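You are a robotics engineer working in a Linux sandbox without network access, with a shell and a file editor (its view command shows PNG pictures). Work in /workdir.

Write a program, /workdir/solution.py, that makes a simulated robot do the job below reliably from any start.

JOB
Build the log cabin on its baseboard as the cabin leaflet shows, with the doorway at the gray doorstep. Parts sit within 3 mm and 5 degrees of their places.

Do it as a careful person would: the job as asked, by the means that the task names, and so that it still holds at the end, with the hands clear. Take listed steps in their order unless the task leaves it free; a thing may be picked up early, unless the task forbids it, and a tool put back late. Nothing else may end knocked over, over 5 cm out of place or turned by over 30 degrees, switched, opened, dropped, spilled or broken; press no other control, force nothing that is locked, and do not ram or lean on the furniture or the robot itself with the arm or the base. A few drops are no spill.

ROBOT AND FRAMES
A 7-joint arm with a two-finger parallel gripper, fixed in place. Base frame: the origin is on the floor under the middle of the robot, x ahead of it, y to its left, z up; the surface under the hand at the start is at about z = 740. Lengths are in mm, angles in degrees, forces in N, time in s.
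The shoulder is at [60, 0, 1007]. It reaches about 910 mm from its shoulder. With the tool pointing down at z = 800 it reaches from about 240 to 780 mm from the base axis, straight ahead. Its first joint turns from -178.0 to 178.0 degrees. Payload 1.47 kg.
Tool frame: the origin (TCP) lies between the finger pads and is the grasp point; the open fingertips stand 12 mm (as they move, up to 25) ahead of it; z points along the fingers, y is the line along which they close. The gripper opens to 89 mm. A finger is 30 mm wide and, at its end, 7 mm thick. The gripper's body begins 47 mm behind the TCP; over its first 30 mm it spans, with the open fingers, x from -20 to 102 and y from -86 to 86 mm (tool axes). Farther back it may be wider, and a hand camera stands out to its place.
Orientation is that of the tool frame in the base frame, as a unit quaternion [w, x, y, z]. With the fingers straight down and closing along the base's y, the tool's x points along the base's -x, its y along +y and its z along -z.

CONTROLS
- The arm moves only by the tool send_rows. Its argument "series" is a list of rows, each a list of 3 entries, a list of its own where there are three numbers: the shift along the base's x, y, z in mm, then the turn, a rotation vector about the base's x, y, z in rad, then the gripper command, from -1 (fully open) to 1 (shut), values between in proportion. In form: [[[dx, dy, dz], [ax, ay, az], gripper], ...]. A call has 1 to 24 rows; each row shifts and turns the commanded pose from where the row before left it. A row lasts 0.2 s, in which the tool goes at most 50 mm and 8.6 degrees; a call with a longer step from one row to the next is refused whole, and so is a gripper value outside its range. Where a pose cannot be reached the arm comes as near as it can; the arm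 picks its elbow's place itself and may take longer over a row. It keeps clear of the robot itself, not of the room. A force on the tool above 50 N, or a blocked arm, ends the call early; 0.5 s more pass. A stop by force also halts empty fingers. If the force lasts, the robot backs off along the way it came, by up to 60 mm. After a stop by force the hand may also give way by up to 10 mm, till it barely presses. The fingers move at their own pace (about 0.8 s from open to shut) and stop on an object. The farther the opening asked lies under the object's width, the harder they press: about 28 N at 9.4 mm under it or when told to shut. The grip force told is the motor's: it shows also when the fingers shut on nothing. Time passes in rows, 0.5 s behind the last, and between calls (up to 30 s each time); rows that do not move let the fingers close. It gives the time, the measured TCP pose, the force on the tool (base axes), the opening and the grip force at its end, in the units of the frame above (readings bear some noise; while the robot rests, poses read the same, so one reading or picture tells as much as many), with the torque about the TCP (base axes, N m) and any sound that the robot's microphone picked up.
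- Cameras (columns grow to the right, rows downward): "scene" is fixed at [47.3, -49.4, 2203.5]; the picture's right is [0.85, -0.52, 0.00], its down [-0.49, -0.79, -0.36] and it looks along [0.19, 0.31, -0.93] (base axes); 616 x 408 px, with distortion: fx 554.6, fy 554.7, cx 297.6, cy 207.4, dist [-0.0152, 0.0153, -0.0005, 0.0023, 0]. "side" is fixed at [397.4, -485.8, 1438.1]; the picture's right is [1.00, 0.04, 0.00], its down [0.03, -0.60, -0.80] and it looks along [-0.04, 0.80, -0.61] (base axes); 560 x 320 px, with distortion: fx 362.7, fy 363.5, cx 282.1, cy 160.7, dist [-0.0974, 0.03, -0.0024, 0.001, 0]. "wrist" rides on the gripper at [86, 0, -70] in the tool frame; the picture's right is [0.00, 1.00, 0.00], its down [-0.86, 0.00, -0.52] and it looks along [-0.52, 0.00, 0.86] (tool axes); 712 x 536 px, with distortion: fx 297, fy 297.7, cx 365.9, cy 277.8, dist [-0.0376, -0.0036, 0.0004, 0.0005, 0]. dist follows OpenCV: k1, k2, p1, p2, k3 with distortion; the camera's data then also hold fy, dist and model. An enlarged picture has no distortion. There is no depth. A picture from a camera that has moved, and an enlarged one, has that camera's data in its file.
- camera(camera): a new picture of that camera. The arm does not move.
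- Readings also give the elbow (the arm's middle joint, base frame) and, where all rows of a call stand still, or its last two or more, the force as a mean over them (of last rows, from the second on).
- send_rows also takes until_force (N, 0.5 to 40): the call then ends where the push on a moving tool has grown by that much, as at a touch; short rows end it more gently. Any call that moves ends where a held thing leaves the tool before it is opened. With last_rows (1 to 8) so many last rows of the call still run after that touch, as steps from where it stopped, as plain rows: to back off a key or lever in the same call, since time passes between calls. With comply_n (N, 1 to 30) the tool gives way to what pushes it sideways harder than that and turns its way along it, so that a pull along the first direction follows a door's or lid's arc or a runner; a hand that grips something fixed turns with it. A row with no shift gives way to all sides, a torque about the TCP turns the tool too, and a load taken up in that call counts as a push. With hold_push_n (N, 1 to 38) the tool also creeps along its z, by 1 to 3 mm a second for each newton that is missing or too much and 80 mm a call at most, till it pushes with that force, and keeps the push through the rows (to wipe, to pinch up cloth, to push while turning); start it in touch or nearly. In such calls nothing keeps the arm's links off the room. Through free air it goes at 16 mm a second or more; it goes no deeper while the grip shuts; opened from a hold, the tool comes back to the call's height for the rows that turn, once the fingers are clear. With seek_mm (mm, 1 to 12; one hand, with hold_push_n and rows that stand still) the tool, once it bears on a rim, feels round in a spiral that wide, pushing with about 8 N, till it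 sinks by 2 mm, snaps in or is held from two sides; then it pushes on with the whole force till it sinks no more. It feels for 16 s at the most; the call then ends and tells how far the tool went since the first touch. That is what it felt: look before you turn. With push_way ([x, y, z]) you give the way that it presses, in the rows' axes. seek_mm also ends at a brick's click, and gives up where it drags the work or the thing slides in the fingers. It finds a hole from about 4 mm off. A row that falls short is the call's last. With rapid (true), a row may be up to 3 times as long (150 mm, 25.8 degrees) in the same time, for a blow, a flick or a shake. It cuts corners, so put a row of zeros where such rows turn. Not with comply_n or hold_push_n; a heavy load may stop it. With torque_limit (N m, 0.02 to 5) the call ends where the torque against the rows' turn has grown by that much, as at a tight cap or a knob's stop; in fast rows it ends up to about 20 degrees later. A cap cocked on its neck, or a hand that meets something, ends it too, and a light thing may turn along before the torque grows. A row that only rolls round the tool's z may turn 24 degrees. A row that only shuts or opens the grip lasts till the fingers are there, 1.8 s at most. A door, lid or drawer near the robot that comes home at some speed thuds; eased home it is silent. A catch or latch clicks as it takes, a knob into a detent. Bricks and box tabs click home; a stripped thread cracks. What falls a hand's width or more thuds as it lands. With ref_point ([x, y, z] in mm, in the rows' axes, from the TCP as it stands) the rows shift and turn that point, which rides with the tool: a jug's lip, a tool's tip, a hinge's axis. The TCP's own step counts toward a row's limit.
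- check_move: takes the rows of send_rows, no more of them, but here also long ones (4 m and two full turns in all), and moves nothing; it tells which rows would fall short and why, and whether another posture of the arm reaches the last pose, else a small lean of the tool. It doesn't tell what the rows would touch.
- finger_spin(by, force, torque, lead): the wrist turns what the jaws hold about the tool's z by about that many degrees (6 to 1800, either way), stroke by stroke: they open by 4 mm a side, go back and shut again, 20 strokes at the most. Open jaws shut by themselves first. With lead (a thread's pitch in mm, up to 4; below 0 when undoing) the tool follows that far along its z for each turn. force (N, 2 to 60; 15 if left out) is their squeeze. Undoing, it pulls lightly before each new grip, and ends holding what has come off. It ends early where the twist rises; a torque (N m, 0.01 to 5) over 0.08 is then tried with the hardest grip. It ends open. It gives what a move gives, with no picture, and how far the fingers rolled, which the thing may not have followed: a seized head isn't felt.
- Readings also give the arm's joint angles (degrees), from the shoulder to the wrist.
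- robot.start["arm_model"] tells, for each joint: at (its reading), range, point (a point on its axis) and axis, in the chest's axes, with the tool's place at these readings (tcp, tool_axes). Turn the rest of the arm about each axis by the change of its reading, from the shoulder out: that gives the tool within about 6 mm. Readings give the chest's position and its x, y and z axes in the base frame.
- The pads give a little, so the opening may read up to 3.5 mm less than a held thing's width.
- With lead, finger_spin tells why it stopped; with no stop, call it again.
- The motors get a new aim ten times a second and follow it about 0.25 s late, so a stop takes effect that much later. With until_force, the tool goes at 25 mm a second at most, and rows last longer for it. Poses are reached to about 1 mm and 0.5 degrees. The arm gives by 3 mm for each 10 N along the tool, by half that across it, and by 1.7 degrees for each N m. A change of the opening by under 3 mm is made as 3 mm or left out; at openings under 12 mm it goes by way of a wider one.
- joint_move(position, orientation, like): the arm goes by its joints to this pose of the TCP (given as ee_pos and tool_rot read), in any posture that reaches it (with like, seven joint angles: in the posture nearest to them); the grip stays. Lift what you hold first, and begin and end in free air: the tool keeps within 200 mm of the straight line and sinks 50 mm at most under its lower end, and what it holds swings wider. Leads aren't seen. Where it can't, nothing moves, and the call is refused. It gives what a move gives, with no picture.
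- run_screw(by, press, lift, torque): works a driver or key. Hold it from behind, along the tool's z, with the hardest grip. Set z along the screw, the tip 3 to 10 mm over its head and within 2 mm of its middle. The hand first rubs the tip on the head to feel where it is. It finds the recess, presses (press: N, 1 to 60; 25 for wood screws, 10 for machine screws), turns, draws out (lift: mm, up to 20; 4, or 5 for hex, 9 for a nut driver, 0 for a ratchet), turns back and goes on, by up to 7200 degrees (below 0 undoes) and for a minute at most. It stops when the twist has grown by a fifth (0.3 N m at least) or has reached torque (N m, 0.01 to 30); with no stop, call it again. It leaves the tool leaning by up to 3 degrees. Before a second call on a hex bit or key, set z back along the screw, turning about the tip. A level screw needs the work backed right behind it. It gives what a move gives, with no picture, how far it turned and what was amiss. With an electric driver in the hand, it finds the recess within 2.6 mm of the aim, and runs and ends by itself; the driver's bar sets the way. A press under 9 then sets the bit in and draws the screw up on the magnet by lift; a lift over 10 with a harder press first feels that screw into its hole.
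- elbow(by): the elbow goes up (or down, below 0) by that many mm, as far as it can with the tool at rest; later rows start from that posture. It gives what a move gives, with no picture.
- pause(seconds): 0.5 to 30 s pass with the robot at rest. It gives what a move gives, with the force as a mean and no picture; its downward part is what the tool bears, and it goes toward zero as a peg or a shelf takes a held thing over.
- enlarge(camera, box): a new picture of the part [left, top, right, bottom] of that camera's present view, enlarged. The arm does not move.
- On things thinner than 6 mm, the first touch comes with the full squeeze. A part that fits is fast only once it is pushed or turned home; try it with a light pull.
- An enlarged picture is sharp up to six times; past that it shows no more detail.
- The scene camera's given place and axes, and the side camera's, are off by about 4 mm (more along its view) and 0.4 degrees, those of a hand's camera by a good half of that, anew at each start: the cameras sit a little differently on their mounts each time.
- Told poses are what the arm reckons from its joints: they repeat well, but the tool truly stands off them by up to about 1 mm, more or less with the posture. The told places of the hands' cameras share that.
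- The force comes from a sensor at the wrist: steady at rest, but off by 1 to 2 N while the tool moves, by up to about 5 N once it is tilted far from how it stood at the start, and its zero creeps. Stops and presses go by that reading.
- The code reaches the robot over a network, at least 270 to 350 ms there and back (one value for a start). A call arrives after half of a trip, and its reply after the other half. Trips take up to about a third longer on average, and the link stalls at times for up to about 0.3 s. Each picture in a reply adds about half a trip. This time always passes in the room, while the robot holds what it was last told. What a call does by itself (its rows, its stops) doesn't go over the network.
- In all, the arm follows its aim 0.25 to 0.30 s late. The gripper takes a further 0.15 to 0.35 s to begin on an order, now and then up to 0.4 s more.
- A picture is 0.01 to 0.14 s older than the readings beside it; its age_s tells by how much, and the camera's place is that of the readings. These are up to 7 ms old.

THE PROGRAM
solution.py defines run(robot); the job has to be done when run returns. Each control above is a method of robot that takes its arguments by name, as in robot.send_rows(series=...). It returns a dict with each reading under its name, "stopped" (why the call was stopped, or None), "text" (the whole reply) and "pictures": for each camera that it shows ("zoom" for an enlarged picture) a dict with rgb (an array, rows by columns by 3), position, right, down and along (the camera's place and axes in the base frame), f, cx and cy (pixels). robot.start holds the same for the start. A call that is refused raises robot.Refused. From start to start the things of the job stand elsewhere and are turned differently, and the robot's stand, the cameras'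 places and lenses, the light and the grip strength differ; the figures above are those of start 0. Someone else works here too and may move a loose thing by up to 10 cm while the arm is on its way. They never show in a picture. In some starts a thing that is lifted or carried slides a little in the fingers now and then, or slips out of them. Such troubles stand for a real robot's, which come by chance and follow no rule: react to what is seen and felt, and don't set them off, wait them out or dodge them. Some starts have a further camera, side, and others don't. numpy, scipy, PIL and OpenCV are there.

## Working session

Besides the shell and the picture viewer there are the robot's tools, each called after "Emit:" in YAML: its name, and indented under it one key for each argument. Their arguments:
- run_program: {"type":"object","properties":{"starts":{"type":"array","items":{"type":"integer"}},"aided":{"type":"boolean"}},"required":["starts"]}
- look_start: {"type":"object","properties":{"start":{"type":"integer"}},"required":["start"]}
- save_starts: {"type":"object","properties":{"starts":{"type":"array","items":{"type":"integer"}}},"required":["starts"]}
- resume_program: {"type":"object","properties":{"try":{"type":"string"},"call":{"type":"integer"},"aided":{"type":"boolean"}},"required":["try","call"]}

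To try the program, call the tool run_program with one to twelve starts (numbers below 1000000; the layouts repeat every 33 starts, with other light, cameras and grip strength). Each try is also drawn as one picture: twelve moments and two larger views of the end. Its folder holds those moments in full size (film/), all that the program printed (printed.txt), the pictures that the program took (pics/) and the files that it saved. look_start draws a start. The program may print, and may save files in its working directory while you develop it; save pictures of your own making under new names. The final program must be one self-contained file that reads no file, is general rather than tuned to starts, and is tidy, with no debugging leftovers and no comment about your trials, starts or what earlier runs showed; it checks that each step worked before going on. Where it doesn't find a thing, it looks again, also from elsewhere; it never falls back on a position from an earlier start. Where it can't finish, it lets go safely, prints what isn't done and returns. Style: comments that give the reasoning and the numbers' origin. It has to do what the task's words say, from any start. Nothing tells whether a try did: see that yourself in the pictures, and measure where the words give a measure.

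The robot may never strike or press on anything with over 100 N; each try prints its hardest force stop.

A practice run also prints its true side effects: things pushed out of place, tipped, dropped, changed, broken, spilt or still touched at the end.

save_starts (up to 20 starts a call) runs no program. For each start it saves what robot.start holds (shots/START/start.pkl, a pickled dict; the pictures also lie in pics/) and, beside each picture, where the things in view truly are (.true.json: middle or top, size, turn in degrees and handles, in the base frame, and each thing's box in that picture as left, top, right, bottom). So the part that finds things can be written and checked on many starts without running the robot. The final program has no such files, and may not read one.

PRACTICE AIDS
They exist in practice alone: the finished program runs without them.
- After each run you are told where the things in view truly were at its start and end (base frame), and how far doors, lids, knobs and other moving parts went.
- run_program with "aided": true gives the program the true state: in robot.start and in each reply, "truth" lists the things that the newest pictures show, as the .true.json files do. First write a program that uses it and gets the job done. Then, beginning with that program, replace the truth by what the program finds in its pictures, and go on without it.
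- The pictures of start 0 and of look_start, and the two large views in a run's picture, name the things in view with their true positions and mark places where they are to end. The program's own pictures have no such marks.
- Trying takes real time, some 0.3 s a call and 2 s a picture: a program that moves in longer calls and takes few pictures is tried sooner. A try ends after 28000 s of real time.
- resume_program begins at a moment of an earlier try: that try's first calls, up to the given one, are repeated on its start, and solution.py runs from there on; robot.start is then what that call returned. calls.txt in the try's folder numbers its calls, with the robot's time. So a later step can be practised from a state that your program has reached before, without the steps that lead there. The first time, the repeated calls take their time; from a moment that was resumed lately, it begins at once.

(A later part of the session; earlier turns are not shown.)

View /workdir/tmp/a.png

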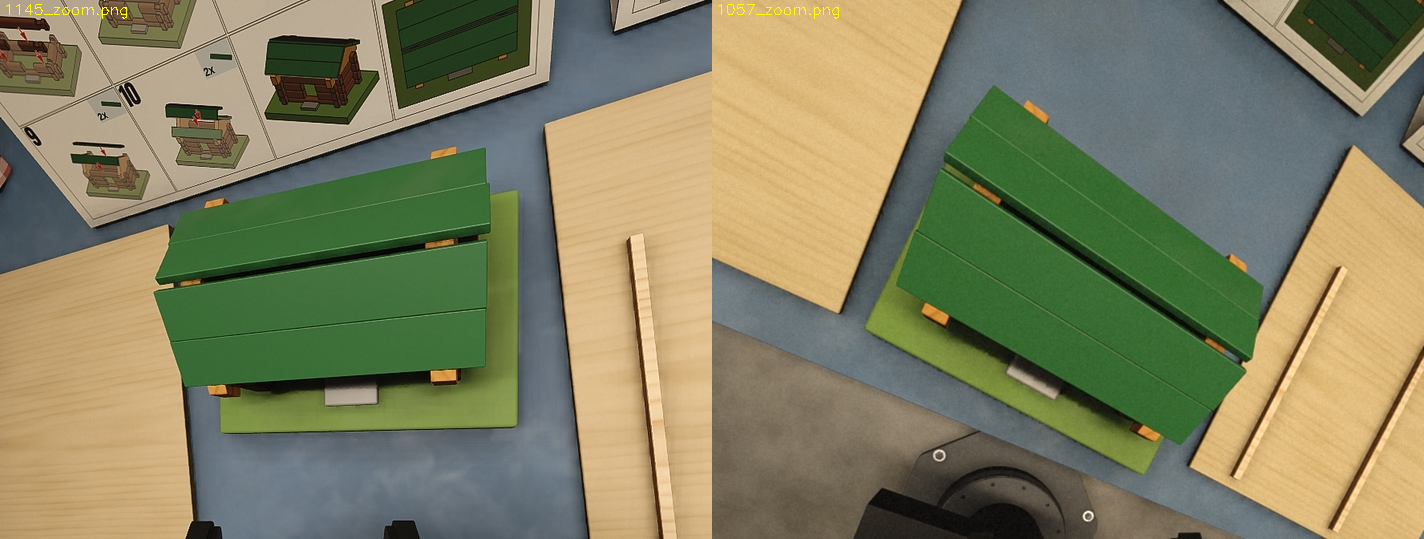

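```bash
cd /workdir && cat dev/10_base.py dev/40_arm.py dev/50_scout.py
```

```text
"""Builds the log cabin of the leaflet on its baseboard.

The hand's camera maps the table, and each part's pose is found by fitting a
model of its edges to pictures. A part that lies on its side is first turned
upright. Just above its seat the held part and the cabin are measured in one
picture, so that the errors of the camera's mount and of the arm cancel. Each
part is looked at again once it is let go. Lengths are in mm, angles in degrees.
"""
import collections
import contextlib
import copy
import functools
import itertools
import math

import cv2
import numpy as np
from numpy.linalg import inv
from scipy.ndimage import map_coordinates
from scipy.spatial import ConvexHull
from scipy.spatial.transform import Rotation


# ---------------------------------------------------------------- geometry

UP = np.array([0.0, 0.0, 1.0])


def unit(v):
    v = np.asarray(v, float)
    return v / np.linalg.norm(v, axis=-1, keepdims=True).clip(1e-12)


def wrap(angle):
    return (angle + 180.0) % 360.0 - 180.0


def heading(v):
    return math.degrees(math.atan2(v[1], v[0]))


def level(angle):
    """The level unit vector with that heading."""
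    return np.array([math.cos(math.radians(angle)), math.sin(math.radians(angle)), 0.0])


def shift(x=0.0, y=0.0, z=0.0):
    T = np.eye(4)
    T[:3, 3] = x, y, z
    return T


def turn(x=0.0, y=0.0, z=0.0):
    """The pose for a rotation vector in degrees."""
    T = np.eye(4)
    T[:3, :3] = cv2.Rodrigues(np.radians([x, y, z], dtype=float))[0]
    return T


def frame(axes, origin):
    T = shift(*origin)
    T[:3, :3] = axes
    return T


def carry(T, points):
    return np.asarray(points, float) @ T[:3, :3].T + T[:3, 3]


def twist(T):
    """Shift and rotation vector (degrees) of a pose, as six numbers."""
    return np.r_[T[:3, 3], Rotation.from_matrix(T[:3, :3]).as_rotvec(degrees=True)]


def untwist(v):
    return shift(*v[:3]) @ turn(*v[3:])


def blend(a, b, share):
    """The pose that lies that share of the way from a to b."""
    return a @ untwist(share * twist(inv(a) @ b))


def angle_between(a, b):
    return math.degrees(math.acos(float(np.clip(unit(a) @ unit(b), -1, 1))))


# ---------------------------------------------------------------- the arm

SHOULDER = np.array([60.0, 0.0, 1007.0])
FULL_OPEN = 89.0
SHORT = "the arm fell short"


def upright_hand(yaw):
    """The tool's axes with the fingers straight down and the camera toward `yaw`."""
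    return turn(z=yaw) @ turn(x=180)


def bearing(point):
    return heading(point - SHOULDER)


def radius(point):
    return float(np.hypot(*(point - SHOULDER)[:2]))


def stance(T, wrist=None):
    """A tool pose as x, y, z, yaw and lean (a level rotation vector), to be blended linearly.

    The yaw is unwrapped as the last joint needs it, whose zero has the camera
    pointing away from the robot. That joint's reading settles the doubtful half turn.
    """
    axis = np.cross(-UP, T[:3, 2])
    lean = unit(axis) * angle_between(-UP, T[:3, 2])
    ahead = bearing(T[:3, 3]) - (0.0 if wrist is None else wrist)
    yaw = ahead + wrap(heading((turn(*-lean) @ T)[:3, 0]) - ahead)
    return np.r_[T[:3, 3], yaw, lean[:2]]


def posed(s):
    return shift(*s[:3]) @ turn(s[4], s[5]) @ upright_hand(s[3])


def strain(T):
    """How awkward a tool pose is: 0 when easy, 1 at the arm's limits."""
    # The link lengths are those of the arm's model: the wrist lies 247 mm behind the TCP and
    # 76 mm to the robot's side, and the stretched arm takes it 649 mm from the shoulder.
    way = T[:3, 2]
    out = T[:3, 3] - 247.0 * way - SHOULDER
    span = np.linalg.norm(out - 76.0 * unit(out - way * (out @ way)))
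    wrist = abs(stance(T)[3] - bearing(T[:3, 3]))
    nearest = min(radius(T[:3, 3]), radius(SHOULDER + out))
    # Swung 107 degrees to the left, the elbow has to dodge the robot's mast. That is done for a
    # part that lies there, but not for a mere look or to set a part down.
    mast = min(0.9, (heading(out) - 85.0) / 19.0)
    # In turn: the arm stretched, the arm folded, the hand by the robot, the last joint at its end.
    return max(0.0, (span - 590.0) / 52.0, (250.0 - span) / 110.0, (250.0 - nearest) / 100.0,
               (wrist - 110.0) / 55.0, mast)


def shell(x0, x1, y0, y1, z0, z1, step):
    """Points on the faces of a box."""
    lines = [np.linspace(a, b, math.ceil(abs(b - a) / step) + 1)
             for a, b in ((x0, x1), (y0, y1), (z0, z1))]
    points = np.stack(np.meshgrid(*lines), -1).reshape(-1, 3)
    return points[((points == [x0, y0, z0]) | (points == [x1, y1, z1])).any(1)]


@functools.lru_cache(None)
def hand_points(opening):
    """Points on the hand in the tool frame. All but the fingers have 5 mm to spare."""
    tip, half = tip_ahead(opening), opening / 2
    # A finger is 7 mm thick at its end and 32 mm at its joint, 60 mm farther back.
    fingers = [(x, side * (half + share * (7 + 0.42 * back)), tip - back)
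               for x in (-15, -7.5, 0, 7.5, 15) for side in (-1, 1) for share in (0, 0.5, 1)
               for back in (0, 2.5, 5, 8, 12, 16, 21, 28, 36, 44)]
    return np.vstack([fingers,
                      shell(-25, 25, -half - 46, half + 46, -90, tip - 50, 12),     # linkage
                      shell(-43, 43, -62, 62, -150, -77, 16),                       # housing
                      shell(60, 107, -28, 28, -150, -50, 14),                       # camera
                      shell(-67, 55, -55, 55, -310, -95, 28)])                      # wrist


class Arm:
    """Moves the tool along straight, eased legs and keeps the newest readings."""

    def __init__(self, robot):
        self.robot, self.readings = robot, robot.start
        self.asked = FULL_OPEN
        # The pose readings are biased against the told place of the hand's camera.
        # Everything is measured by that camera, so its pictures set the bias.
        self.bias = np.zeros(6)
        # Rows add up on the commanded pose, which the tool misses by some 0.3 mm at random.
        self.aim = self.pose
        self.agree_with(View(robot.start["pictures"]["wrist"]), 1.0)

    @property
    def pose(self):
        w, x, y, z = self.readings["tool_rot"]
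        axes = turn(*self.bias[3:])[:3, :3] @ Rotation.from_quat([x, y, z, w]).as_matrix()
        return frame(axes, self.readings["ee_pos"] + self.bias[:3])

    @property
    def opening(self):
        return self.readings["opening"]

    @property
    def stance(self):
        return stance(self.aim, self.readings["joint angles"][6])

    def agree_with(self, view, share=0.15):
        before = self.pose
        self.bias += share * np.r_[(view.tool - before)[:3, 3], twist(view.tool @ inv(before))[3:]]
        self.aim = self.pose @ inv(before) @ self.aim

    def _rows(self, poses):
        grip = float(np.clip(1 - 2 * self.asked / FULL_OPEN, -1, 1))
        return [[(b[:3, 3] - a[:3, 3]).tolist(),
                 Rotation.from_matrix(b[:3, :3] @ a[:3, :3].T).as_rotvec().tolist(), grip]
                for a, b in zip([self.aim] + poses, poses)]

    def send(self, poses, **options):
        """Goes through the poses, one for each row. Returns why it was stopped, or None."""
        for first in range(0, len(poses), 24):
            batch = poses[first:first + 24]
            self.readings = self.robot.send_rows(series=self._rows(batch), **options)
            self.aim = batch[-1]
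            if self.readings["stopped"] or "out of reach" in self.readings["text"]:
                self.aim = self.pose
                return self.readings["stopped"] or SHORT
        for _ in range(4):
            if np.linalg.norm((self.pose - self.aim)[:3, 3]) < 4:
                return None
            self.readings = self.robot.pause(seconds=0.5)      # the arm lags on fast swings
        self.aim = self.pose
        return SHORT

    def path(self, goals, step=48.0, swing=8.0):
        """Poses for rows of at most `step` mm and `swing` degrees, slower near each goal."""
        poses, a = [], self.stance
        for goal in goals:
            b = stance(goal)
            rows = max(np.linalg.norm((b - a)[:3]) / step,
                       np.linalg.norm((b - a)[3:]) * 1.05 / swing)
            count = math.ceil(rows + 1.2) if rows > 0.3 else 1
            pace = np.minimum(1.0, np.minimum(np.arange(count), np.arange(count)[::-1]) * 0.6 + 0.4)
            poses += [posed(a + (b - a) * share) for share in pace.cumsum() / pace.sum()]
            a = b
        return poses

    def move(self, *goals, step=48.0, swing=8.0, **options):
        return self.send(self.path(goals, step, swing), **options)

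    def settle(self, share=0.2):
        """Waits in free air till the tool is at rest, and learns where rows really lead."""
        for _ in range(5):
            before = self.pose
            self.readings = self.robot.pause(seconds=0.5)
            if np.linalg.norm(twist(inv(before) @ self.pose)) < 0.6:
                break
        self.aim = blend(self.aim, self.pose, share)

    @property
    def winding(self):
        """Rows let joints 1 and 3 drift against each other, till one of them comes to its end."""
        return abs(self.readings["joint angles"][2])

    def raise_elbow(self):
        if self.winding > 35:
            self.readings = self.robot.elbow(by=200)
            self.aim = blend(self.aim, self.pose, 0.5)

    def unwind(self, T):
        """Goes by the joints to a pose in free air, in a posture like that of the start."""
        ahead = bearing(T[:3, 3])
        x, y, z, w = Rotation.from_matrix(T[:3, :3]).as_quat()
        self.readings = self.robot.joint_move(
            position=T[:3, 3].tolist(), orientation=[w, x, y, z],
            like=[ahead, 0.0, 0.0, 100.0, 0.0, 80.0, ahead - stance(T)[3]])
        self.aim = self.pose

    def grip(self, opening):
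        self.asked = opening
        self.send([self.aim])


# ---------------------------------------------------------------- getting about and looking

SIGHT = unit([-0.19, 0.0, 0.98])   # the middle of what the hand's camera sees past the fingers
HIGH = 1040.0                      # with the tool this high, nothing on the table is in the way


class Trouble(Exception):
    """A step didn't work out. The message says how."""


def aimed(target, distance, yaw, sight):
    """The tool pose from which the hand's camera sees the target along that sight line."""
    T = upright_hand(yaw)
    now = T[:3, :3] @ SIGHT
    T = turn(*unit(np.cross(now, sight)) * angle_between(now, sight)) @ T
    return shift(*target - distance * sight - carry(T, EYE[:3, 3])) @ T


def vantages(target, distance, yaw, sight):
    """Reachable tool poses for seeing the target, from the wished one to ever less alike."""
    changes = itertools.product((0, -30, 30, -60, 60), range(0, 61, 10), range(0, 360, 30),
                                (0, 50, 100, 170, 250))
    for swing, tilt, way, more in sorted(changes, key=lambda c: abs(c[0]) / 3 + c[1] + c[3] / 5):
        line = turn(*tilt * level(way))[:3, :3] @ sight
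        if line[2] < -0.55 and (tilt or not way):
            T = aimed(target, distance + more, yaw + swing, line)
            if strain(T) < 0.85:
                yield T


def eased(T):
    """The pose, drawn in toward the robot or out from it as far as the arm's reach asks."""
    way = level(bearing(T[:3, 3]))
    poses = [shift(*gap * way) @ T for gap in sorted(range(-200, 201, 20), key=abs)]
    return min(poses, key=lambda pose: round(max(0.8, strain(pose)), 2))


class Scout:
    """Moves the hand about the table without touching anything, and keeps the map of it."""

    def __init__(self, robot):
        self.robot, self.arm = robot, Arm(robot)
        self.lens = View(robot.start["pictures"]["wrist"])
        self.mount, self.cast = np.eye(4), np.zeros(2)
        self.world, self.mapped = None, False
        self.surveys = 0
        self.held, self.hold = None, None      # the part in the hand, and its pose in the tool's
        self.droop = 0.0                       # how much lower than that it may have come to hang

    def room(self, T, opening=None, skip=(), enough=15.0):
        """How far the hand, with what it holds, stays from everything when the tool is at T."""
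        points = hand_points(round(self.arm.opening if opening is None else opening))
        if self.held:
            part = carry(self.hold, self.held.shape.at[::4])
            points = np.vstack([points, part, part - self.droop * T[2, :3]])
        return self.world.clearance(carry(T, points), skip, enough)

    def way_to(self, goal):
        """The lowest free way to the goal: up, across (or in a bow round the robot) and down."""
        start = self.arm.aim
        if self.world is None:
            return shift(z=max(0.0, HIGH - start[2, 3])) @ start, goal
        wished = min(self.room(start), self.room(goal)) - 2
        ease = max(0.97, strain(start), strain(goal)) + 0.02
        middle = posed((self.arm.stance + stance(goal)) / 2)
        wide = shift(*(450 - radius(middle[:3, 3])) * level(bearing(middle[:3, 3]))) @ middle
        ways = [[goal]]
        for height in np.arange(min(start[2, 3], goal[2, 3]), HIGH + 100, 25.0):
            a, b, c, d = (eased(shift(z=max(0.0, height - T[2, 3])) @ T)
                          for T in (start, middle, wide, goal))
            ways += [[a, d, goal], [a, b, d, goal], [a, c, d, goal]]
        for margin, way in itertools.product((wished, min(wished, 2.5)), ways):
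            poses = self.arm.path(way, step=15.0, swing=6.0)
            if all(strain(T) < ease for T in poses) and all(self.room(T) > margin for T in poses):
                return way
        raise Trouble("there is no free way for the hand")

    def travel(self, goal):
        """Goes there in free air. Where its joints must swing far, the arm needs a second go."""
        arm = self.arm
        for attempt, pace in enumerate((1.0, 0.6, 0.6, 0.4, 0.4)):
            stop = arm.move(*self.way_to(goal), step=48.0 * pace, swing=8.0 * pace)
            if stop not in (None, SHORT):
                break
            arm.raise_elbow()
            if not stop and (arm.winding < 70 or attempt > 1):
                return
            if arm.winding >= 70 or attempt == 2:
                self.straighten()
        raise Trouble(stop)

    def straighten(self):
        """Resets the arm's posture. A move by the joints may sink by 50 mm, so the hand goes up."""
        arm = self.arm
        ahead = min(bearing(arm.aim[:3, 3]), 85.0)
        rest = shift(*SHOULDER[:2], HIGH + 40) @ turn(z=ahead) @ shift(x=530) @ upright_hand(0)
        stop = arm.move(*self.way_to(rest))
        if stop not in (None, SHORT):
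            raise Trouble(stop)
        if arm.pose[2, 3] > HIGH - 80:
            arm.unwind(rest)

    def go(self, *goals, **options):
        stop = self.arm.move(*goals, **options)
        if stop:
            raise Trouble(stop)

    def shot(self, points):
        """An enlarged picture of the points and their surroundings from where the hand is."""
        self.arm.settle()
        self.lens.T = self.arm.pose @ EYE
        pixels = self.lens.project(points)[0]
        # Outside these bounds the picture shows only the hand or is blurred by the lens.
        low = np.clip(pixels.min(0), [60, 0], [560, 280])
        high = np.clip(pixels.max(0), low + 100, [660, 380])
        picture = self.robot.enlarge(camera="wrist", box=[int(c) for c in (*low, *high)])
        view = View(picture["pictures"]["zoom"], self.arm.opening, self.mount, self.cast)
        self.arm.agree_with(view)
        return view

    def look(self, target, span, distance, yaw, sight):
        """A picture of all within `span` of the target, from as near the wished place as may be."""
        for T in vantages(target, distance, yaw, sight):
            if self.room(T, enough=25.0) >= 25.0 if self.world else T[2, 3] >= HIGH:
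                self.travel(T)
                return self.shot(target + [span * level(angle) for angle in range(0, 360, 30)])
        raise Trouble("there is no place to look from")

    def look_across(self, body, spare=45.0):
        """Two pictures of a part, 20 degrees to either side of it, which gives its height."""
        across = 0.36 * level(heading(body.T[:3, 0]) + 90)
        across *= np.sign(across @ (body.middle - self.arm.pose[:3, 3]) + 1e-6)
        length = body.size[0]
        return [self.look(body.middle, length / 2 + spare, 170 + 0.6 * length,
                          bearing(body.middle), unit(side * across - UP)) for side in (1, -1)]

    def find_table(self):
        """Finds the table with the fixed camera; if that fails, the hand's camera looks round."""
        scene = View(self.robot.camera(camera="scene")["pictures"]["scene"])
        scene.cast = colour_cast([scene])
        table, views = find_table([scene]), []
        here = self.arm.pose[:3, 3]
        for swing, tilt in itertools.product((-100, -50, 0, 50, 100), (20, 55)):
            if table is None:
                yaw = bearing(here) + swing
                self.travel(eased(shift(*here[:2], HIGH + 100) @ turn(*tilt * level(yaw - 90))
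                                  @ upright_hand(yaw)))
                self.arm.settle()
                picture = self.robot.camera(camera="wrist")["pictures"]["wrist"]
                views.append(View(picture, FULL_OPEN))
        if views:
            table = find_table(self.balance(views))
        if table is None:
            raise Trouble("the table isn't to be seen")
        return table

    def balance(self, views):
        self.cast = colour_cast(views)
        for view in views:
            view.cast = self.cast
        return views

    def survey(self, table):
        """Pictures of the table's front part in two rows, which overlap by half.

        Each new survey looks from other places than the last.
        """
        sight = unit(0.2 * min(self.surveys, 1) * level(137.0 * self.surveys) - UP)
        self.surveys += 1
        side = np.sign(carry(inv(table), self.arm.pose[:3, 3])[0] + 1e-6)
        spots = [(side * way * u, depth - TABLE[1] / 2, 10.0)
                 for way, depth in ((1, 110), (-1, 300)) for u in (460, 230, 0, -230, -460)]
        return [self.look(spot, 270.0, 400.0, heading(table[:3, 1]), sight)
                for spot in carry(table, spots)]

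    def look_round(self):
        """Pictures of the cabin from above and from four sides, each time from other ones."""
        middle = carry(self.world.base.T, [0, 0, 40])
        ahead, swing = heading(self.world.table[:3, 1]), 34.0 * self.surveys % 90 - 45
        self.surveys += 1
        sights = [unit(slant * level(ahead + swing + way) - UP)
                  for slant, way in ((0.5, 90), (0.5, 0), (0.5, -90), (0.4, 180), (0, 0))]
        return [self.look(middle, 170.0, 290.0, ahead, sight) for sight in sights]

    def map_table(self):
        """Makes the map, and calibrates the hand's camera on the baseboard."""
        self.world, self.mount = None, np.eye(4)
        table = self.find_table()
        views = self.balance(self.survey(table))
        table = next(T for T in (find_table(views), table) if T is not None)
        base = find_base(views, table)
        if base is None:
            raise Trouble("the baseboard isn't to be seen")
        self.world = World(views, table, base)
        self.world.discover(views)
        # Seen from all round, the baseboard tells how the camera sits on the hand,
        # except for how high; a touch between the sills supplies that.
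        ahead = heading(table[:3, 1])
        for swing, tilt, way in ((0, 25, 180), (0, 20, 0), (75, 22, 150), (75, 12, -90),
                                 (-75, 12, 90), (-75, 22, 210)):
            sight = -unit(UP + math.tan(math.radians(tilt)) * level(ahead + way))
            views.append(self.look(base.T[:3, 3], 170.0, 270.0, ahead + swing, sight))
        fit([base], views, [4, 4, 4, 0.1, 0.1, 1], self.world.loose)
        base.T = shift(z=self.feel(base.T) - base.T[2, 3]) @ base.T
        self.mount = fit([base], views, [4, 4, 0.2, 0.1, 0.1, 1], self.world.loose, (4, 2, 1.5),
                         mount_slack=[3, 3, 3, 0.4, 0.4, 0.4])
        if base.match < 0.6:
            raise Trouble("the pictures of the baseboard don't agree")
        self.world = World(views, table, base)
        self.world.discover(views)
        self.world.infer_rails()
        self.mapped = True

    def feel(self, spot):
        """The height at which the shut fingers touch down on a spot of the baseboard."""
        self.arm.grip(0.0)
        T = min((spot @ shift(z=tip_ahead(0)) @ upright_hand(yaw) for yaw in (0, 180)), key=strain)
        self.travel(shift(z=40) @ T)
        self.go(shift(z=14) @ T)
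        touched = self.arm.move(shift(z=-10) @ T, step=2.0, until_force=3.5)
        height = self.arm.pose[2, 3] - tip_ahead(0)
        self.go(shift(z=50) @ T)
        if not touched or abs(height - TABLE_Z - BASE_H) > 4:
            raise Trouble("the fingers didn't meet the baseboard")
        return height

    def examine(self, body):
        """Looks at a loose part closely and tells anew what lies there."""
        world, views, middle = self.world, self.look_across(body), body.middle
        fallen = world.on_base(body) or world.raised(body)
        world.loose.remove(body)
        if fallen and world.confirm(body, views):
            return body
        for new in world.revise(views, middle):
            if new.kind == body.kind and np.linalg.norm(new.middle - middle) < 25:
                return new
        raise Trouble(f"the {body.name} isn't where it was seen")

    def take_stock(self):
        """Surveys the table anew, and searches for the parts that are then still missing."""
        world = self.world
        views = self.survey(world.table)
        world.start_afresh(views)
        for first in (True, False):
            if not (world.missing or first and world.surplus):
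                return
            views += self.look_round()
            # Of a kind that there are too many of, some may be pieces of the missing part.
            world.loose = [body for body in world.loose if body.kind not in world.surplus
                           or body.match > 0.6 and not (world.on_base(body) or world.raised(body))]
            for kind in list(world.missing.elements()):
                world.search(views, kind)
            world.discover(views)
```

```bash
cd /workdir && cat dev/70_build.py
```

```text
# ---------------------------------------------------------------- handling the parts

def surroundings(body, spare):
    low, high = body.shape.low - spare, body.shape.high + spare
    return carry(body.T, box(low[0], high[0], low[1], high[1], low[2], high[2]))


class Handler(Scout):
    """Picks parts up, sets them down and pushes them."""

    def __init__(self, robot):
        super().__init__(robot)
        self.width = 0.0           # the opening with which the held part was taken
        self.used = []             # where parts were set down since the last one went to its seat

    def pick(self, grip, skew=3.0):
        """Takes a part up. It may be `skew` mm wider between the pads than when it lies square."""
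        body, arm = grip.body, self.arm
        arm.grip(grip.opening)
        self.travel(grip.T @ shift(z=-HOVER))
        # A last look, as someone may have moved the part while the arm was on its way.
        seen = body.T
        view = self.shot(surroundings(body, 30))
        dark = np.median(view.sample(view.project(body.points[None])[0]).max(2)) < 25
        fit_along(body, [view], SLIDING, self.world.cabin + self.world.loose, shift(*body.middle))
        if dark and body.match < 0.45:
            body.T = seen                          # the hand's own shadow hides it
        elif body.match < 0.25 or abs(body.points - carry(seen, body.shape.points)).max() > 5:
            body.T = seen
            raise Trouble(f"the {body.name} isn't where it was seen")
        T = grip.T
        self.world.misses.append(T)                # till the part is seen to come along
        self.go(T @ shift(z=-28))
        self.go(T, step=4.0, until_force=5)
        arm.grip(0.0)
        if not 0.45 * grip.width < arm.opening < grip.opening - 3.5:
            raise Trouble(f"the fingers shut to {arm.opening:.0f} mm on the {body.name}")
        self.world.loose.remove(body)
        self.held, self.hold, self.width, body.aloft = body, grip.hold, arm.opening, True
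        # The usual clearance allows for a log to slide down the pads. A gable reaches 38 mm up
        # between them, and can slide 25 mm farther without falling out.
        self.droop = 25.0 if body.kind == "gable" and body.upright else 0.0
        # The part may be caught under another, so the first of the way is felt.
        self.go(T @ shift(z=-8), step=4.0, until_force=8)
        self.go(T @ shift(z=-HOVER), step=15.0)
        self.check_hold()
        self.world.misses.pop()
        # The pads give, so that the opening may read up to 3.5 mm less than the width.
        if not -4.2 < self.width - grip.width < skew:
            raise Trouble(f"the {body.name} has turned between the pads")

    def check_hold(self):
        if self.arm.opening < self.width - 4:
            raise Trouble(f"the {self.held.name} slipped out")

    def let_go(self, spare=8.0):
        """Opens the fingers a little. The part counts as loose where the hand had it."""
        body, self.held = self.held, None
        body.T, body.aloft = self.arm.pose @ self.hold, False
        self.world.loose.append(body)
        self.arm.grip(min(FULL_OPEN, self.width + spare + 1))
        return body

    def withdraw(self):
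        """Draws the fingers straight back; over the back slope the arm's reach cuts that short."""
        ways = [self.arm.aim @ shift(z=-back) for back in (HOVER, 40, 30, 22)]
        self.go(self.arm.aim @ shift(z=-8), step=8.0)
        self.go(next((T for T in ways if strain(T) < 0.97), ways[-1]))

    def put(self, spots):
        """Sets the held part down on the first of the spots that suits the hand; gives its pose.

        A spot that has just been used has led nowhere, and is passed over. If none is left, it
        will do, and the fingers may touch down before the part, which then sinks the last bit.
        """
        world, hand = self.world, hand_points(round(self.width + 11))
        demands = (3, 0.8, self.used), (12, 0.95, ())
        for pose, lift, ease, used in ((pose, *demand) for demand in demands
                                       for pose in spots(world, self.held)):
            T = pose @ inv(self.hold)
            way = [shift(z=lift) @ T @ shift(z=-back) for back in (0, 20, HOVER)]
            if all(math.dist(pose[:3, 3], spot) > 25 for spot in used) and all(
                    strain(P) < ease and world.clearance(carry(P, hand), (), 2) > 1.3 for P in way):
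                break
        else:
            raise Trouble(f"there is no room to set the {self.held.name} down")
        self.used.append(pose[:3, 3])
        self.travel(shift(z=30 + self.droop) @ T)
        self.check_hold()
        # A part that has slid in the fingers may land early.
        if not self.arm.move(shift(z=8) @ T, step=4.0, until_force=4):
            self.arm.move(shift(z=-6) @ T, step=1.5, until_force=4)
        self.check_hold()
        self.let_go(10.0)
        self.arm.settle()
        self.withdraw()
        return pose

    def shove(self, start, *way):
        """Pushes with the shut fingers from a tool pose through further ones."""
        self.arm.grip(0.0)
        self.travel(start @ shift(z=-HOVER))
        self.go(start @ shift(z=-25))
        self.go(start, step=4.0, until_force=5)
        self.arm.move(*way, step=2.5, until_force=6)
        self.go(shift(*10 * unit((start - way[-1])[:3, 3])) @ self.arm.aim, step=4.0)
        self.withdraw()

    def drag(self, start, end):
        """Presses lightly on a part with the shut fingers, whose pads take it along."""
        self.arm.grip(0.0)
        self.travel(start @ shift(z=-HOVER))
        self.go(start @ shift(z=-15))
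        if self.arm.move(shift(z=-9) @ start, step=1.5, until_force=3):
            self.arm.move(shift(*(end - start)[:3, 3]) @ self.arm.aim, step=2.5, hold_push_n=5)
        self.arm.move(self.arm.aim @ shift(z=-15), step=8.0)
        self.arm.settle(1.0)                       # holding the push has shifted the commanded pose
        self.withdraw()

    def free_hand(self):
        """Backs off after a step has failed, and sets down what the hand still holds."""
        arm = self.arm
        arm.settle()
        if self.held and arm.opening < self.width - 4:
            self.held = None
        if not self.held and arm.asked == 0 and arm.opening > 4:
            arm.grip(min(FULL_OPEN, arm.opening + 9))
        self.droop = 40.0                          # the part may have slid or swivelled unseen
        for _ in range(3):
            if self.room(arm.pose, enough=20.0) < 20:
                arm.move(arm.aim @ shift(z=-30), step=5.0, until_force=15)
        if self.world.cabin_lost:
            self.world.relocate(self.survey(self.world.table))
        if self.held:
            self.put(free_spots)


# ---------------------------------------------------------------- building

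def share_of_tolerance(off):
    """A misfit as a share of the 3 mm and 5 degrees that the job allows."""
    return max(np.linalg.norm(off[:3]) / 3.0, np.linalg.norm(off[3:]) / 5.0)


class Builder(Handler):
    """Sets the parts into the cabin, one seat after the other."""

    def __init__(self, robot):
        super().__init__(robot)
        self.checked = True        # whether the cabin was looked at since it may have been jogged
        self.settings = collections.Counter()      # how often a part was let go in each seat

    def find_cabin(self, views, trust=1.0):
        """Measures where the cabin stands. Its height is known by touch.

        Only the baseboard is fitted, as walls that have drifted would draw the fit along.
        """
        world, before = self.world, self.world.base.T
        fit([world.base], views, [3, 3, 0.01, 0.01, 0.01, 0.7],
            world.placed + world.loose + [self.held] * bool(self.held), (4, 2, 1.2))
        seen, world.base.T = world.base.T, before
        if world.cabin_lost:
            raise Trouble("the baseboard isn't where it was seen")
        moved = np.linalg.norm((seen - before)[:3, 3]) > 2.5       # more than a picture can err
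        world.move_cabin(seen if moved else blend(before, seen, trust))

    def line_up(self, pose):
        """Measures the held part and the cabin in one picture; gives the tool's pose for seating.

        For that a part is held beside its wall, and a slat past the roof's end, so that it
        stands out against other colours.
        """
        world, body = self.world, self.held
        place = world.base.T @ pose
        T = place @ inv(self.hold)
        axis, gap, away = (0, 32, T[:3, 0]) if body.kind == "slat" else (
            1, 38, (place - world.base.T)[:3, 3])
        aside = gap * unit(place[:3, axis] * [1, 1, 0]) * np.sign(place[:3, axis] @ away)
        self.travel(eased(shift(*aside + 70 * UP) @ T))
        self.check_hold()
        view = self.shot(carry(self.arm.aim, box(-20, 130, -85, 85, 80, 80)))
        self.check_hold()
        body.T = view.tool @ self.hold
        # One slanting view errs by some 0.5 mm, nearly as much as the arm, so it counts in part.
        self.find_cabin([view], 0.6)
        # The pads leave the part free only to slide and swivel between them.
        give, pads = 0.3 if body.kind == "slat" else 1.0, view.tool @ shift(z=15)
        before = body.T
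        fit_along(body, [view], [5, 0.5, give, 0.2, 1.5 * give, 0.3], world.cabin, pads)
        self.hold = inv(view.tool) @ body.T
        # A part that sits as it was taken shows half of its outline or more. One picture can't well
        # tell a large slide from a swivel; a new grip settles that.
        if body.match < 0.45 or abs(twist(inv(pads) @ body.T @ inv(before) @ pads)).max() > 3:
            raise Trouble(f"the {body.name} has slid in the fingers")
        # The blur round a part's end makes it seem 0.4 mm farther ahead than it is.
        return world.base.T @ pose @ inv(self.hold) @ shift(x=0.4)

    def set_in(self, seat, pose):
        """Lowers the held part into its seat, and lets go once it has sunk all the way."""
        # The notches have 0.7 mm of play, which adds up from course to course. The first try aims
        # halfway to where the notches below were seen, and later ones by that play to each side.
        drift = self.world.drift_under(seat)
        for share, along, across in ((0.5, 0, 0), (1, 0, 0), (1, 0.7, 0), (1, -0.7, 0),
                                     (1, 0, 0.7), (1, 0, -0.7)):
            aim = shift(*share * drift) @ pose @ shift(along, across)
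            T = self.line_up(aim)
            up = (self.world.base.T @ pose)[:3, 2] * np.sign(pose[2, 2])
            self.go(shift(*(APPROACH + self.droop) * up) @ T, step=25.0)
            if self.arm.move(shift(*13 * up) @ T, step=5.0, until_force=6):
                raise Trouble(f"something is in the way of the {seat.name}")
            # A slat isn't pressed down, which would twist it out of the fingers.
            depth = 0 if seat.kind == "slat" else 4
            touched = self.arm.move(shift(*-depth * up) @ T, step=1.2, until_force=4)
            self.check_hold()
            # A log whose notch has missed stays 4.9 mm high, or half that on its round shoulder.
            if (self.arm.pose - T)[:3, 3] @ up < 2.0 and (touched or not depth):
                if depth:
                    self.draw_to(T[:3, 3] + self.world.base.T[:3, :3] @ (pose - aim)[:3, 3])
                self.settings[seat] += 1
                self.used.clear()
                body = self.let_go()
                self.withdraw()
                return body
            self.go(shift(*26 * up) @ T, step=10.0)
        raise Trouble(f"the {seat.name} doesn't go in")

    def draw_to(self, point):
        """Draws a part that has sunk in sideways to its true place; the wall below follows."""
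        way = (point - self.arm.pose[:3, 3]) * [1, 1, 0]
        if np.linalg.norm(way) > 0.5:
            self.go(shift(*way) @ self.arm.aim, step=2.0)

    def misfit(self, body, seat):
        """Looks at a part in the cabin; gives how far it is off its seat, along its own axes."""
        world = self.world
        views = self.look_across(body)
        self.find_cabin(views)
        place = min((world.base.T @ seat.T @ twin for twin in TWINS[seat.kind]),
                    key=lambda T: np.linalg.norm(T - body.T))
        body.T = place
        if seat.kind == "slat":
            fit_along(body, views, [3, 3, 3, 3, 2, 2], world.cabin, None)
        else:
            fit([body], views, [3, 3, 3, 0.3, 2, 2], world.cabin, (5, 2.5, 1.2))
        if body.match < 0.4:
            raise Trouble(f"the {seat.name} isn't to be seen in its seat")
        return twist(inv(place) @ body.T)

    def accept(self, body, seat, strict=False):
        """Counts the part as built in if it is seen in its seat, after a nudge if need be."""
        world = self.world
        off = self.misfit(body, seat)
        for past in (0, 1, 2):
            ways = list(nudges(world, body, seat, past))
            if not ways or share_of_tolerance(off * [0, 1, 1, 1, 1, 1]) > 1.5:
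                break
            for way in ways:
                self.shove(*way)
            off = self.misfit(body, seat)
        body.error = share_of_tolerance(off)
        # The measurement is good to about 0.5 mm, so a strict look keeps that in hand. A slat that
        # lies flat against its stop would gain nothing by being set anew.
        if body.error > (1.5 if seat.kind == "slat" else 0.83 if strict else 1.0):
            return False
        world.loose.remove(body)
        world.placed.append(body)
        body.seat = seat
        if seat.kind != "slat":
            body.drift = (inv(world.base.T) @ body.T - seat.T)[:3, 3] * [1, 1, 0]
            body.T = world.base.T @ seat.T
        return True

    def check_cabin(self):
        """Looks again at the parts that may have been jogged. Those amiss count as loose again."""
        for body in self.world.topmost:
            self.accept(self.world.unseat(body), body.seat)
        self.checked = True

    def prepare(self, body):
        """Does the next thing that is needed before a part can be taken for its seat."""
        world, tight = self.world, self.world.tightened()
        grip = any_grip(world, body) or any_grip(tight, body)
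        way = None if grip else freeing(tight, body)
        if not (grip or way) and body in world.strays and world.placed:
            # If it has fallen where the walls shut it in, the newest part comes off again.
            tight.placed = []
            if world.on_base(body) or any_grip(tight, body):
                return self.prepare(world.unseat(world.placed[-1]))
        if way:
            (self.drag if way[0] else self.shove)(*way[1:])
        elif not grip:
            raise Trouble(f"the {body.name} can't be gripped")
        elif body.upright:
            self.pick(grip)
            self.put(free_spots)
        else:
            self.pick(grip)
            pose = self.put(ledge_spots)
            if body.kind == "gable":
                self.shove(*righting(pose))

    def advance(self):
        """Fills the next seat, or does one thing that is needed first."""
        world = self.world
        # Whatever lies loose by the cabin or on other parts is in the way, and goes first.
        strays = world.strays if world.vacant else []
        if not (strays or self.checked):
            return self.check_cabin()
        seat = world.vacant[0]
        parts = strays or [body for body in world.loose if body.kind == seat.kind]
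        if not parts:
            raise Trouble(f"no {NAMES[seat.kind]} is to be seen")
        body = self.examine(min(parts, key=lambda part: (
            not world.raised(part), not part.upright, radius(part.middle))))
        if body.kind != seat.kind or len(strays) > 1:
            return self.prepare(body)
        strict = self.settings[seat] < 2
        if strays and is_near(world, body, seat) and self.accept(body, seat, strict):
            return None
        for grip in grips(world, body, for_seating=True) if body.upright else ():
            pose = seating(world, seat, grip) if is_free(world, grip) else None
            if pose is not None:
                self.pick(grip, skew=0.8)
                self.checked &= len(world.vacant) > 1      # the whole roof gets a last look
                return self.accept(self.set_in(seat, pose), seat, strict)
        return self.prepare(body)

    def recover(self, again):
        """Frees the hand after a trouble, and makes the map good if there is reason to doubt it."""
        self.free_hand()
        if self.world.missing:
            self.checked = False                   # a part may have fallen on the cabin
        if self.world.missing or self.world.surplus or again:
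            self.take_stock()

    def build(self):
        """Works through the seats, with a bounded number of tries for each."""
        rounds, troubles = collections.Counter(), collections.Counter()
        shaken = False
        while self.undone or not self.checked:
            stage = len(self.undone)
            rounds[stage] += 1
            if rounds[stage] > 30 or troubles[stage] > 9:
                return
            try:
                if not self.mapped:
                    self.map_table()
                elif shaken:
                    self.recover(troubles[stage] > 1)
                shaken = False
                self.advance()
            except (Trouble, self.robot.Refused, ValueError, cv2.error) as trouble:
                # The last two come from fits to pictures that show next to nothing.
                print(f"With {stage} parts to go: {trouble}.")
                troubles[stage] += 1
                shaken = True

    @property
    def undone(self):
        return self.world.vacant if self.mapped else SEATS

    def retire(self):
        """Leaves the hand empty and high over the table."""
        arm = self.arm
        with contextlib.suppress(Trouble, self.robot.Refused):
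            if self.held:
                self.free_hand()
        if self.held:
            # No free spot was to be had, so the part goes down where the hand is.
            arm.move(shift(z=TABLE_Z - arm.aim[2, 3]) @ arm.aim, step=5.0, until_force=4)
            self.let_go()
        arm.move(eased(shift(z=max(0.0, HIGH - arm.aim[2, 3])) @ arm.aim))


def run(robot):
    builder = Builder(robot)
    try:
        builder.build()
    finally:
        builder.retire()
    faults = [f"the {seat.name} isn't in" for seat in builder.undone]
    if builder.mapped:
        faults += [f"the {body.seat.name} is off its place" for body in builder.world.placed
                   if body.error > 1]
    if not (faults or builder.checked):
        faults = ["the roof didn't get its last look"]
    print("Not done: " + "; ".join(faults) + "." if faults else
          "The cabin is built; each part was seen in its seat.")
```

```bash
cd /workdir && sed -n 484,502p runs/050_start89/calls.txt | cut -c1-260; echo ...; sed -n 515,530p runs/050_start89/calls.txt | cut -c1-260; grep -n "short" -B3 -A3 runs/050_start89/log.txt | cut -c1-200; cat dev/zz_debug.py; grep -c joint_move runs/050_*/calls.txt runs/044_*/calls.txt
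```

```text
484 848.0 s send_rows
485 849.6 s send_rows
486 851.5 s send_rows
487 856.9 s send_rows
488 858.7 s elbow
489 861.2 s send_rows
490 862.9 s pause
491 869.1 s send_rows
492 870.3 s elbow
493 875.4 s send_rows
494 877.8 s send_rows
495 879.2 s send_rows
496 880.5 s pause
497 882.0 s send_rows
498 883.6 s send_rows
499 885.8 s send_rows
500 886.9 s elbow
501 888.4 s pause
502 888.8 s enlarge
...
515 908.5 s send_rows
516 914.4 s send_rows
517 916.0 s elbow
518 918.5 s send_rows
519 920.1 s pause
520 926.5 s send_rows
521 931.6 s send_rows
522 934.4 s send_rows
523 935.8 s send_rows
524 937.1 s pause
525 938.6 s send_rows
526 940.1 s send_rows
527 943.6 s send_rows
528 944.9 s pause
529 945.2 s enlarge
530 947.6 s send_rows
127-   h 0.1 True
128-767 == right gable of course 7 off 0.27 [-0.5 -0.6 -0.3  0.   0.   0. ] m 0.64 t 1343
129-767 fetch lower back roof slat
130:   short: from [ 278.4 -116.   970.8  -36.4   -7.8   11.1] [-10.9, -39.0, -5.6, 148.9, -14.1, 79.4, 25.1] 
131-   to [ 141.2 -152.6  939.4  -43.     3.   -28.1] strain 0.86 
132-   at [ 144.5 -157.9  939.2  -43.1    2.8  -28. ] [-26.5, -113.0, -52.5, 168.6, -38.2, 97.7, 12.5] [-0.2, -0.5, 0.4]
133:   short: from [ 144.5 -158.   939.3  -43.1    2.8  -28. ] [-26.4, -112.9, -52.5, 168.5, -38.2, 97.7, 12.5] 
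134-   to [ 141.2 -152.6  939.4  -43.     3.   -28.1] strain 0.81 
135-   at [ 144.5 -158.1  939.3  -43.1    2.8  -28. ] [-26.4, -112.9, -52.5, 168.5, -38.2, 97.7, 12.5] [0.0, -0.3, 0.5]
136:   short: from [ 144.5 -158.1  939.3  -43.1    2.8  -28. ] [-26.4, -112.9, -52.5, 168.5, -38.2, 97.7, 12.5] 
137-   to [ 141.2 -152.6  939.4  -43.     3.   -28.1] strain 0.81 
138-   at [ 144.5 -158.1  939.3  -43.1    2.8  -28. ] [-26.4, -112.9, -52.5, 168.5, -38.2, 97.7, 12.5] [-0.2, -0.5, 0.5]
139-   unwind 778 [58.0, -35.0, -93.9, 83.5, -34.5, 93.0, 23.0] [-62.0, 10.5, 0.2, 85.6, 0.0, 83.9, 0.1] clock: 1364.9


# ======================= DEV ONLY
import pickle, time, traceback
np.set_printoptions(precision=1,suppress=True,linewidth=200)
LOG=open('log.txt','w')
def say(*a):
    print(*a,file=LOG,flush=True)
def desc(b):
    T=b.T; return '%s %s yaw %.1f pitch %.1f roll %.1f m %.2f'%(b.kind,b.middle.round(1),heading(T[:3,0]),math.degrees(math.asin(np.clip(T[2,0],-1,1))),math.degrees(math.atan2(T[2,1],T[2,2])),b.match)
def overlay(view,bodies,others=(),s=1.0,gam=0.7):
    im=cv2.resize((255*(view.rgb.clip(0,255)/255)**gam).astype('u1'),None,fx=s,fy=s,interpolation=cv2.INTER_CUBIC)
    for b in bodies:
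        e=Edges(b,view,list(bodies)+list(others),1.5)
        if not e.count: continue
        g,w=e.pull(np.zeros(e.count),0.4)
        for u,ww,su in zip(view.project(e.at)[0],w,e.sure):
            c=((0,255,0) if su else (0,255,255)) if ww>.4 else ((255,0,0) if su else (255,0,255))
            cv2.circle(im,tuple(int(x) for x in ((u+.5)*s-.5)*16),16,c,-1,cv2.LINE_AA,4)
    return im
class Counting:
    def __init__(s,r): s.r=r; s.n=0; s.start=r.start; s.Refused=r.Refused; s.last=r.start; s.pics={}
    def __getattr__(s,k):
        f=getattr(s.r,k)
        def g(**kw):
            s.n+=1; j0=s.last.get('joint angles'); out=f(**kw); s.last=out
            if out.get('stopped') and 'as much as was asked' not in out['stopped']: say('   !',s.n,k,out['stopped'],out.get('contact_force'))
            if k=='send_rows' and VERBOSE: say(s.n,out['text'][:VERBOSE])
            if k=='joint_move': say('   unwind',s.n,j0,out['joint angles'],out['text'][:60])
            if 'sound' in out and out['sound']: say('   sound',s.n,out['sound'])
            return out
        return g
def wrap_method(cls,name,after):
    f=getattr(cls,name)
    def g(self,*a,**k):
        r=f(self,*a,**k); after(self,r,*a,**k); return r
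    setattr(cls,name,g)
def state(self):
    w=self.world; pk=lambda L:[(b.kind,b.T,b.shape.points if b.kind=='lump' else None) for b in L]
    return dict(n=self.robot.n,mount=self.mount,cast=self.cast,bias=self.arm.bias,aim=self.arm.aim,asked=self.arm.asked,table=w.table,base=w.base.T,
        placed=pk(w.placed),seats=[SEATS.index(b.seat) for b in w.placed],loose=pk(w.loose),boards=pk(w.boards),lumps=pk(w.lumps),rails=pk(w.rails),drifts=[b.drift for b in w.placed],lens=(self.lens.f,self.lens.centre))
def world_of(S):
    w=World.__new__(World); w.table=S['table']; w.base=Body('base',S['base']); w.misses=[]; w.grid=Grid(w.table @ shift(z=4), *TABLE / 2 - 12, 3.0)
    for k in ('placed','loose','boards','lumps','rails'): setattr(w,k,[Body(a,T,None if P is None else Shape([('table',P)])) for a,T,P in S.get(k,[])])
    for b,d in zip(w.placed,S.get('drifts',[])): b.drift=d
    for b,k in zip(w.placed,S.get('seats',range(20))): b.seat=SEATS[k]
    w.base.match=1
    return w
def revive(robot,S):
    global RESUMED; RESUMED=1
    self=Builder.__new__(Builder); robot.n=S['n']; self.robot=robot
    a=self.arm=Arm.__new__(Arm); a.robot=robot; a.readings=robot.start; a.bias=S['bias']; a.aim=S['aim'] if np.linalg.norm((a.pose-S['aim'])[:3,3])<3 else a.pose; a.asked=S['asked']
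    self.lens=View.__new__(View); self.lens.f,self.lens.centre=S['lens']
    self.mount,self.cast,self.world,self.held,self.hold=S['mount'],S['cast'],world_of(S),None,None
    self.surveys=1; self.used=[]; self.droop=0.0; self.mapped=True; self.checked=True; self.settings=collections.Counter()
    return self
VERBOSE=0; RESUME=None; TEST=None
def a_shot(self,v,*a): v.n=self.robot.n; self.views=getattr(self,'views',[])[-3:]+[v]
wrap_method(Scout,'shot',a_shot)
def a_map(self,r):
    w=self.world; say(self.robot.n,'map',desc(w.base),'mount',twist(self.mount).round(2).tolist(),'tz %.1f'%w.table[2,3],'boards',len(w.boards),'lumps',len(w.lumps),'rails',len(w.rails),{k:sum(b.kind==k for b in w.loose) for k in TWINS})
wrap_method(Scout,'map_table',a_map)
wrap_method(Scout,'examine',lambda s,r,b:say(s.robot.n,' examine',desc(r)))
wrap_method(Handler,'pick',lambda s,r,g,**k:say(s.robot.n,' pick',desc(g.body),'hold',twist(g.hold@turn(x=180))[:3],'lean %.0f'%angle_between(g.T[:3,2],-UP),'open %.1f -> %.1f'%(g.opening,s.arm.opening)))
wrap_method(Handler,'put',lambda s,r,p:say(s.robot.n,' put',desc(s.world.loose[-1])))
wrap_method(Handler,'shove',lambda s,r,a,*b:say(s.robot.n,' shove',a[:3,3],b[-1][:3,3]))
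_stock=Scout.take_stock
def take_stock(self):
    pickle.dump(state(self),open('k%04d.pkl'%self.robot.n,'wb')); say(self.robot.n,' stock: missing',dict(self.world.missing),'surplus',dict(self.world.surplus))
    _stock(self); w=self.world
    say(self.robot.n,' stock done: missing',dict(w.missing),'surplus',dict(w.surplus),[desc(b) for b in w.loose if w.on_base(b) or w.raised(b)])
Scout.take_stock=take_stock
_send=Arm.send
def send(self,poses,**k):
    j0=self.readings['joint angles']; s0=self.stance
    r=_send(self,poses,**k)
    if r and 'short' in r: say('   short: from',s0,j0,'\n   to',stance(poses[-1]),'strain %.2f'%max(map(strain,poses)),'\n   at',self.stance,self.readings['joint angles'],self.readings['contact_force'])
    if r and 'left the tool' in r: say('   SLIP at',self.pose[:3,3],'t %.1f'%self.readings['clock'],'since grip %.1f'%(self.readings['clock']-getattr(self,'tgrip',0)),'opening',self.opening)
    if k.get('until_force')==4 and getattr(self,'target',None) is not None:
        say('   h %.1f'%(self.pose-self.target)[2,3],bool(r)); self.target=None
    return r
Arm.send=send
def a_grip(s,r,o):
    if o==0: s.tgrip=s.readings['clock']
wrap_method(Arm,'grip',a_grip)
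_line_up=Builder.line_up
def line_up(self,*a):
    h,b,n=self.hold,self.world.base.T,getattr(self,'views',[None])[-1]
    try:
        self.arm.target=_line_up(self,*a); return self.arm.target
    finally:
        if self.held and self.views[-1] is not n:
            say(self.robot.n,' line_up dhold',twist(shift(z=-15)@self.hold@inv(h)@shift(z=15)).round(2).tolist(),'m %.2f'%self.held.match,'dbase',twist(inv(b)@self.world.base.T)[[0,1,5]].round(2).tolist(),'m %.2f'%self.world.base.match)
            v=self.views[-1]; self.held.T=v.tool@self.hold
            cv2.imwrite('o%04d.jpg'%v.n,overlay(v,self.world.cabin+[self.held])[...,::-1])
Builder.line_up=line_up
def a_mis(s,r,b,seat):
    d=twist(inv(s.world.base.T@seat.T)@min((b.T@t for t in TWINS[b.kind]),key=lambda T:np.linalg.norm(T-s.world.base.T@seat.T)))
    say(s.robot.n,'==',seat.name,'off %.2f'%share_of_tolerance(r),d,'m %.2f'%b.match,'t %.0f'%s.arm.readings['clock'])
    for v in s.views[-2:]: cv2.imwrite('o%04d.jpg'%v.n,overlay(v,[b],s.world.cabin)[...,::-1])
wrap_method(Builder,'misfit',a_mis)
_advance=Builder.advance
def advance(self):
    pickle.dump(state(self),open('s%04d.pkl'%self.robot.n,'wb')); say(self.robot.n,'fetch',self.undone[0].name if self.undone else 'nothing')
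    return _advance(self)
Builder.advance=advance
_print=print
def print(*a,**k):
    if not k: _print('TROUBLE' if 'to go' in a[0] else 'PRINT',*a,file=LOG,flush=True)
    _print(*a,**k)
_run=run
def run(robot):
    try:
        if RESUME:
            import base64; b=revive(Counting(robot),pickle.loads(base64.b64decode(RESUME)))
            if TEST: TEST(b)
            else: b.build(); b.retire(); say('undone',[s.name for s in b.undone])
        elif TEST:
            b=Builder(Counting(robot)); b.map_table(); pickle.dump(state(b),open('s%04d.pkl'%b.robot.n,'wb')); TEST(b)
        else: _run(Counting(robot))
        say('END')
    except Exception: say(traceback.format_exc()); print(traceback.format_exc()[-200:])
wrap_method(Handler,'drag',lambda s,r,a,b:say(s.robot.n,' drag',a[:3,3],b[:3,3],s.arm.readings['text'][:0]))
runs/050_start113/calls.txt:0
runs/050_start88/calls.txt:3
runs/050_start89/calls.txt:2
runs/050_start90/calls.txt:1
runs/050_start91/calls.txt:1
runs/050_start92/calls.txt:3
runs/050_start93/calls.txt:0
runs/050_start94/calls.txt:0
runs/050_start95/calls.txt:2
runs/050_start96/calls.txt:0
runs/050_start97/calls.txt:0
runs/050_start98/calls.txt:0
runs/044_start70/calls.txt:6
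runs/044_start77/calls.txt:2
runs/044_start78/calls.txt:0
runs/044_start79/calls.txt:0
runs/044_start80/calls.txt:0
runs/044_start81/calls.txt:0
runs/044_start82/calls.txt:0
runs/044_start83/calls.txt:1
runs/044_start84/calls.txt:0
runs/044_start85/calls.txt:1
runs/044_start86/calls.txt:0
runs/044_start87/calls.txt:1
```

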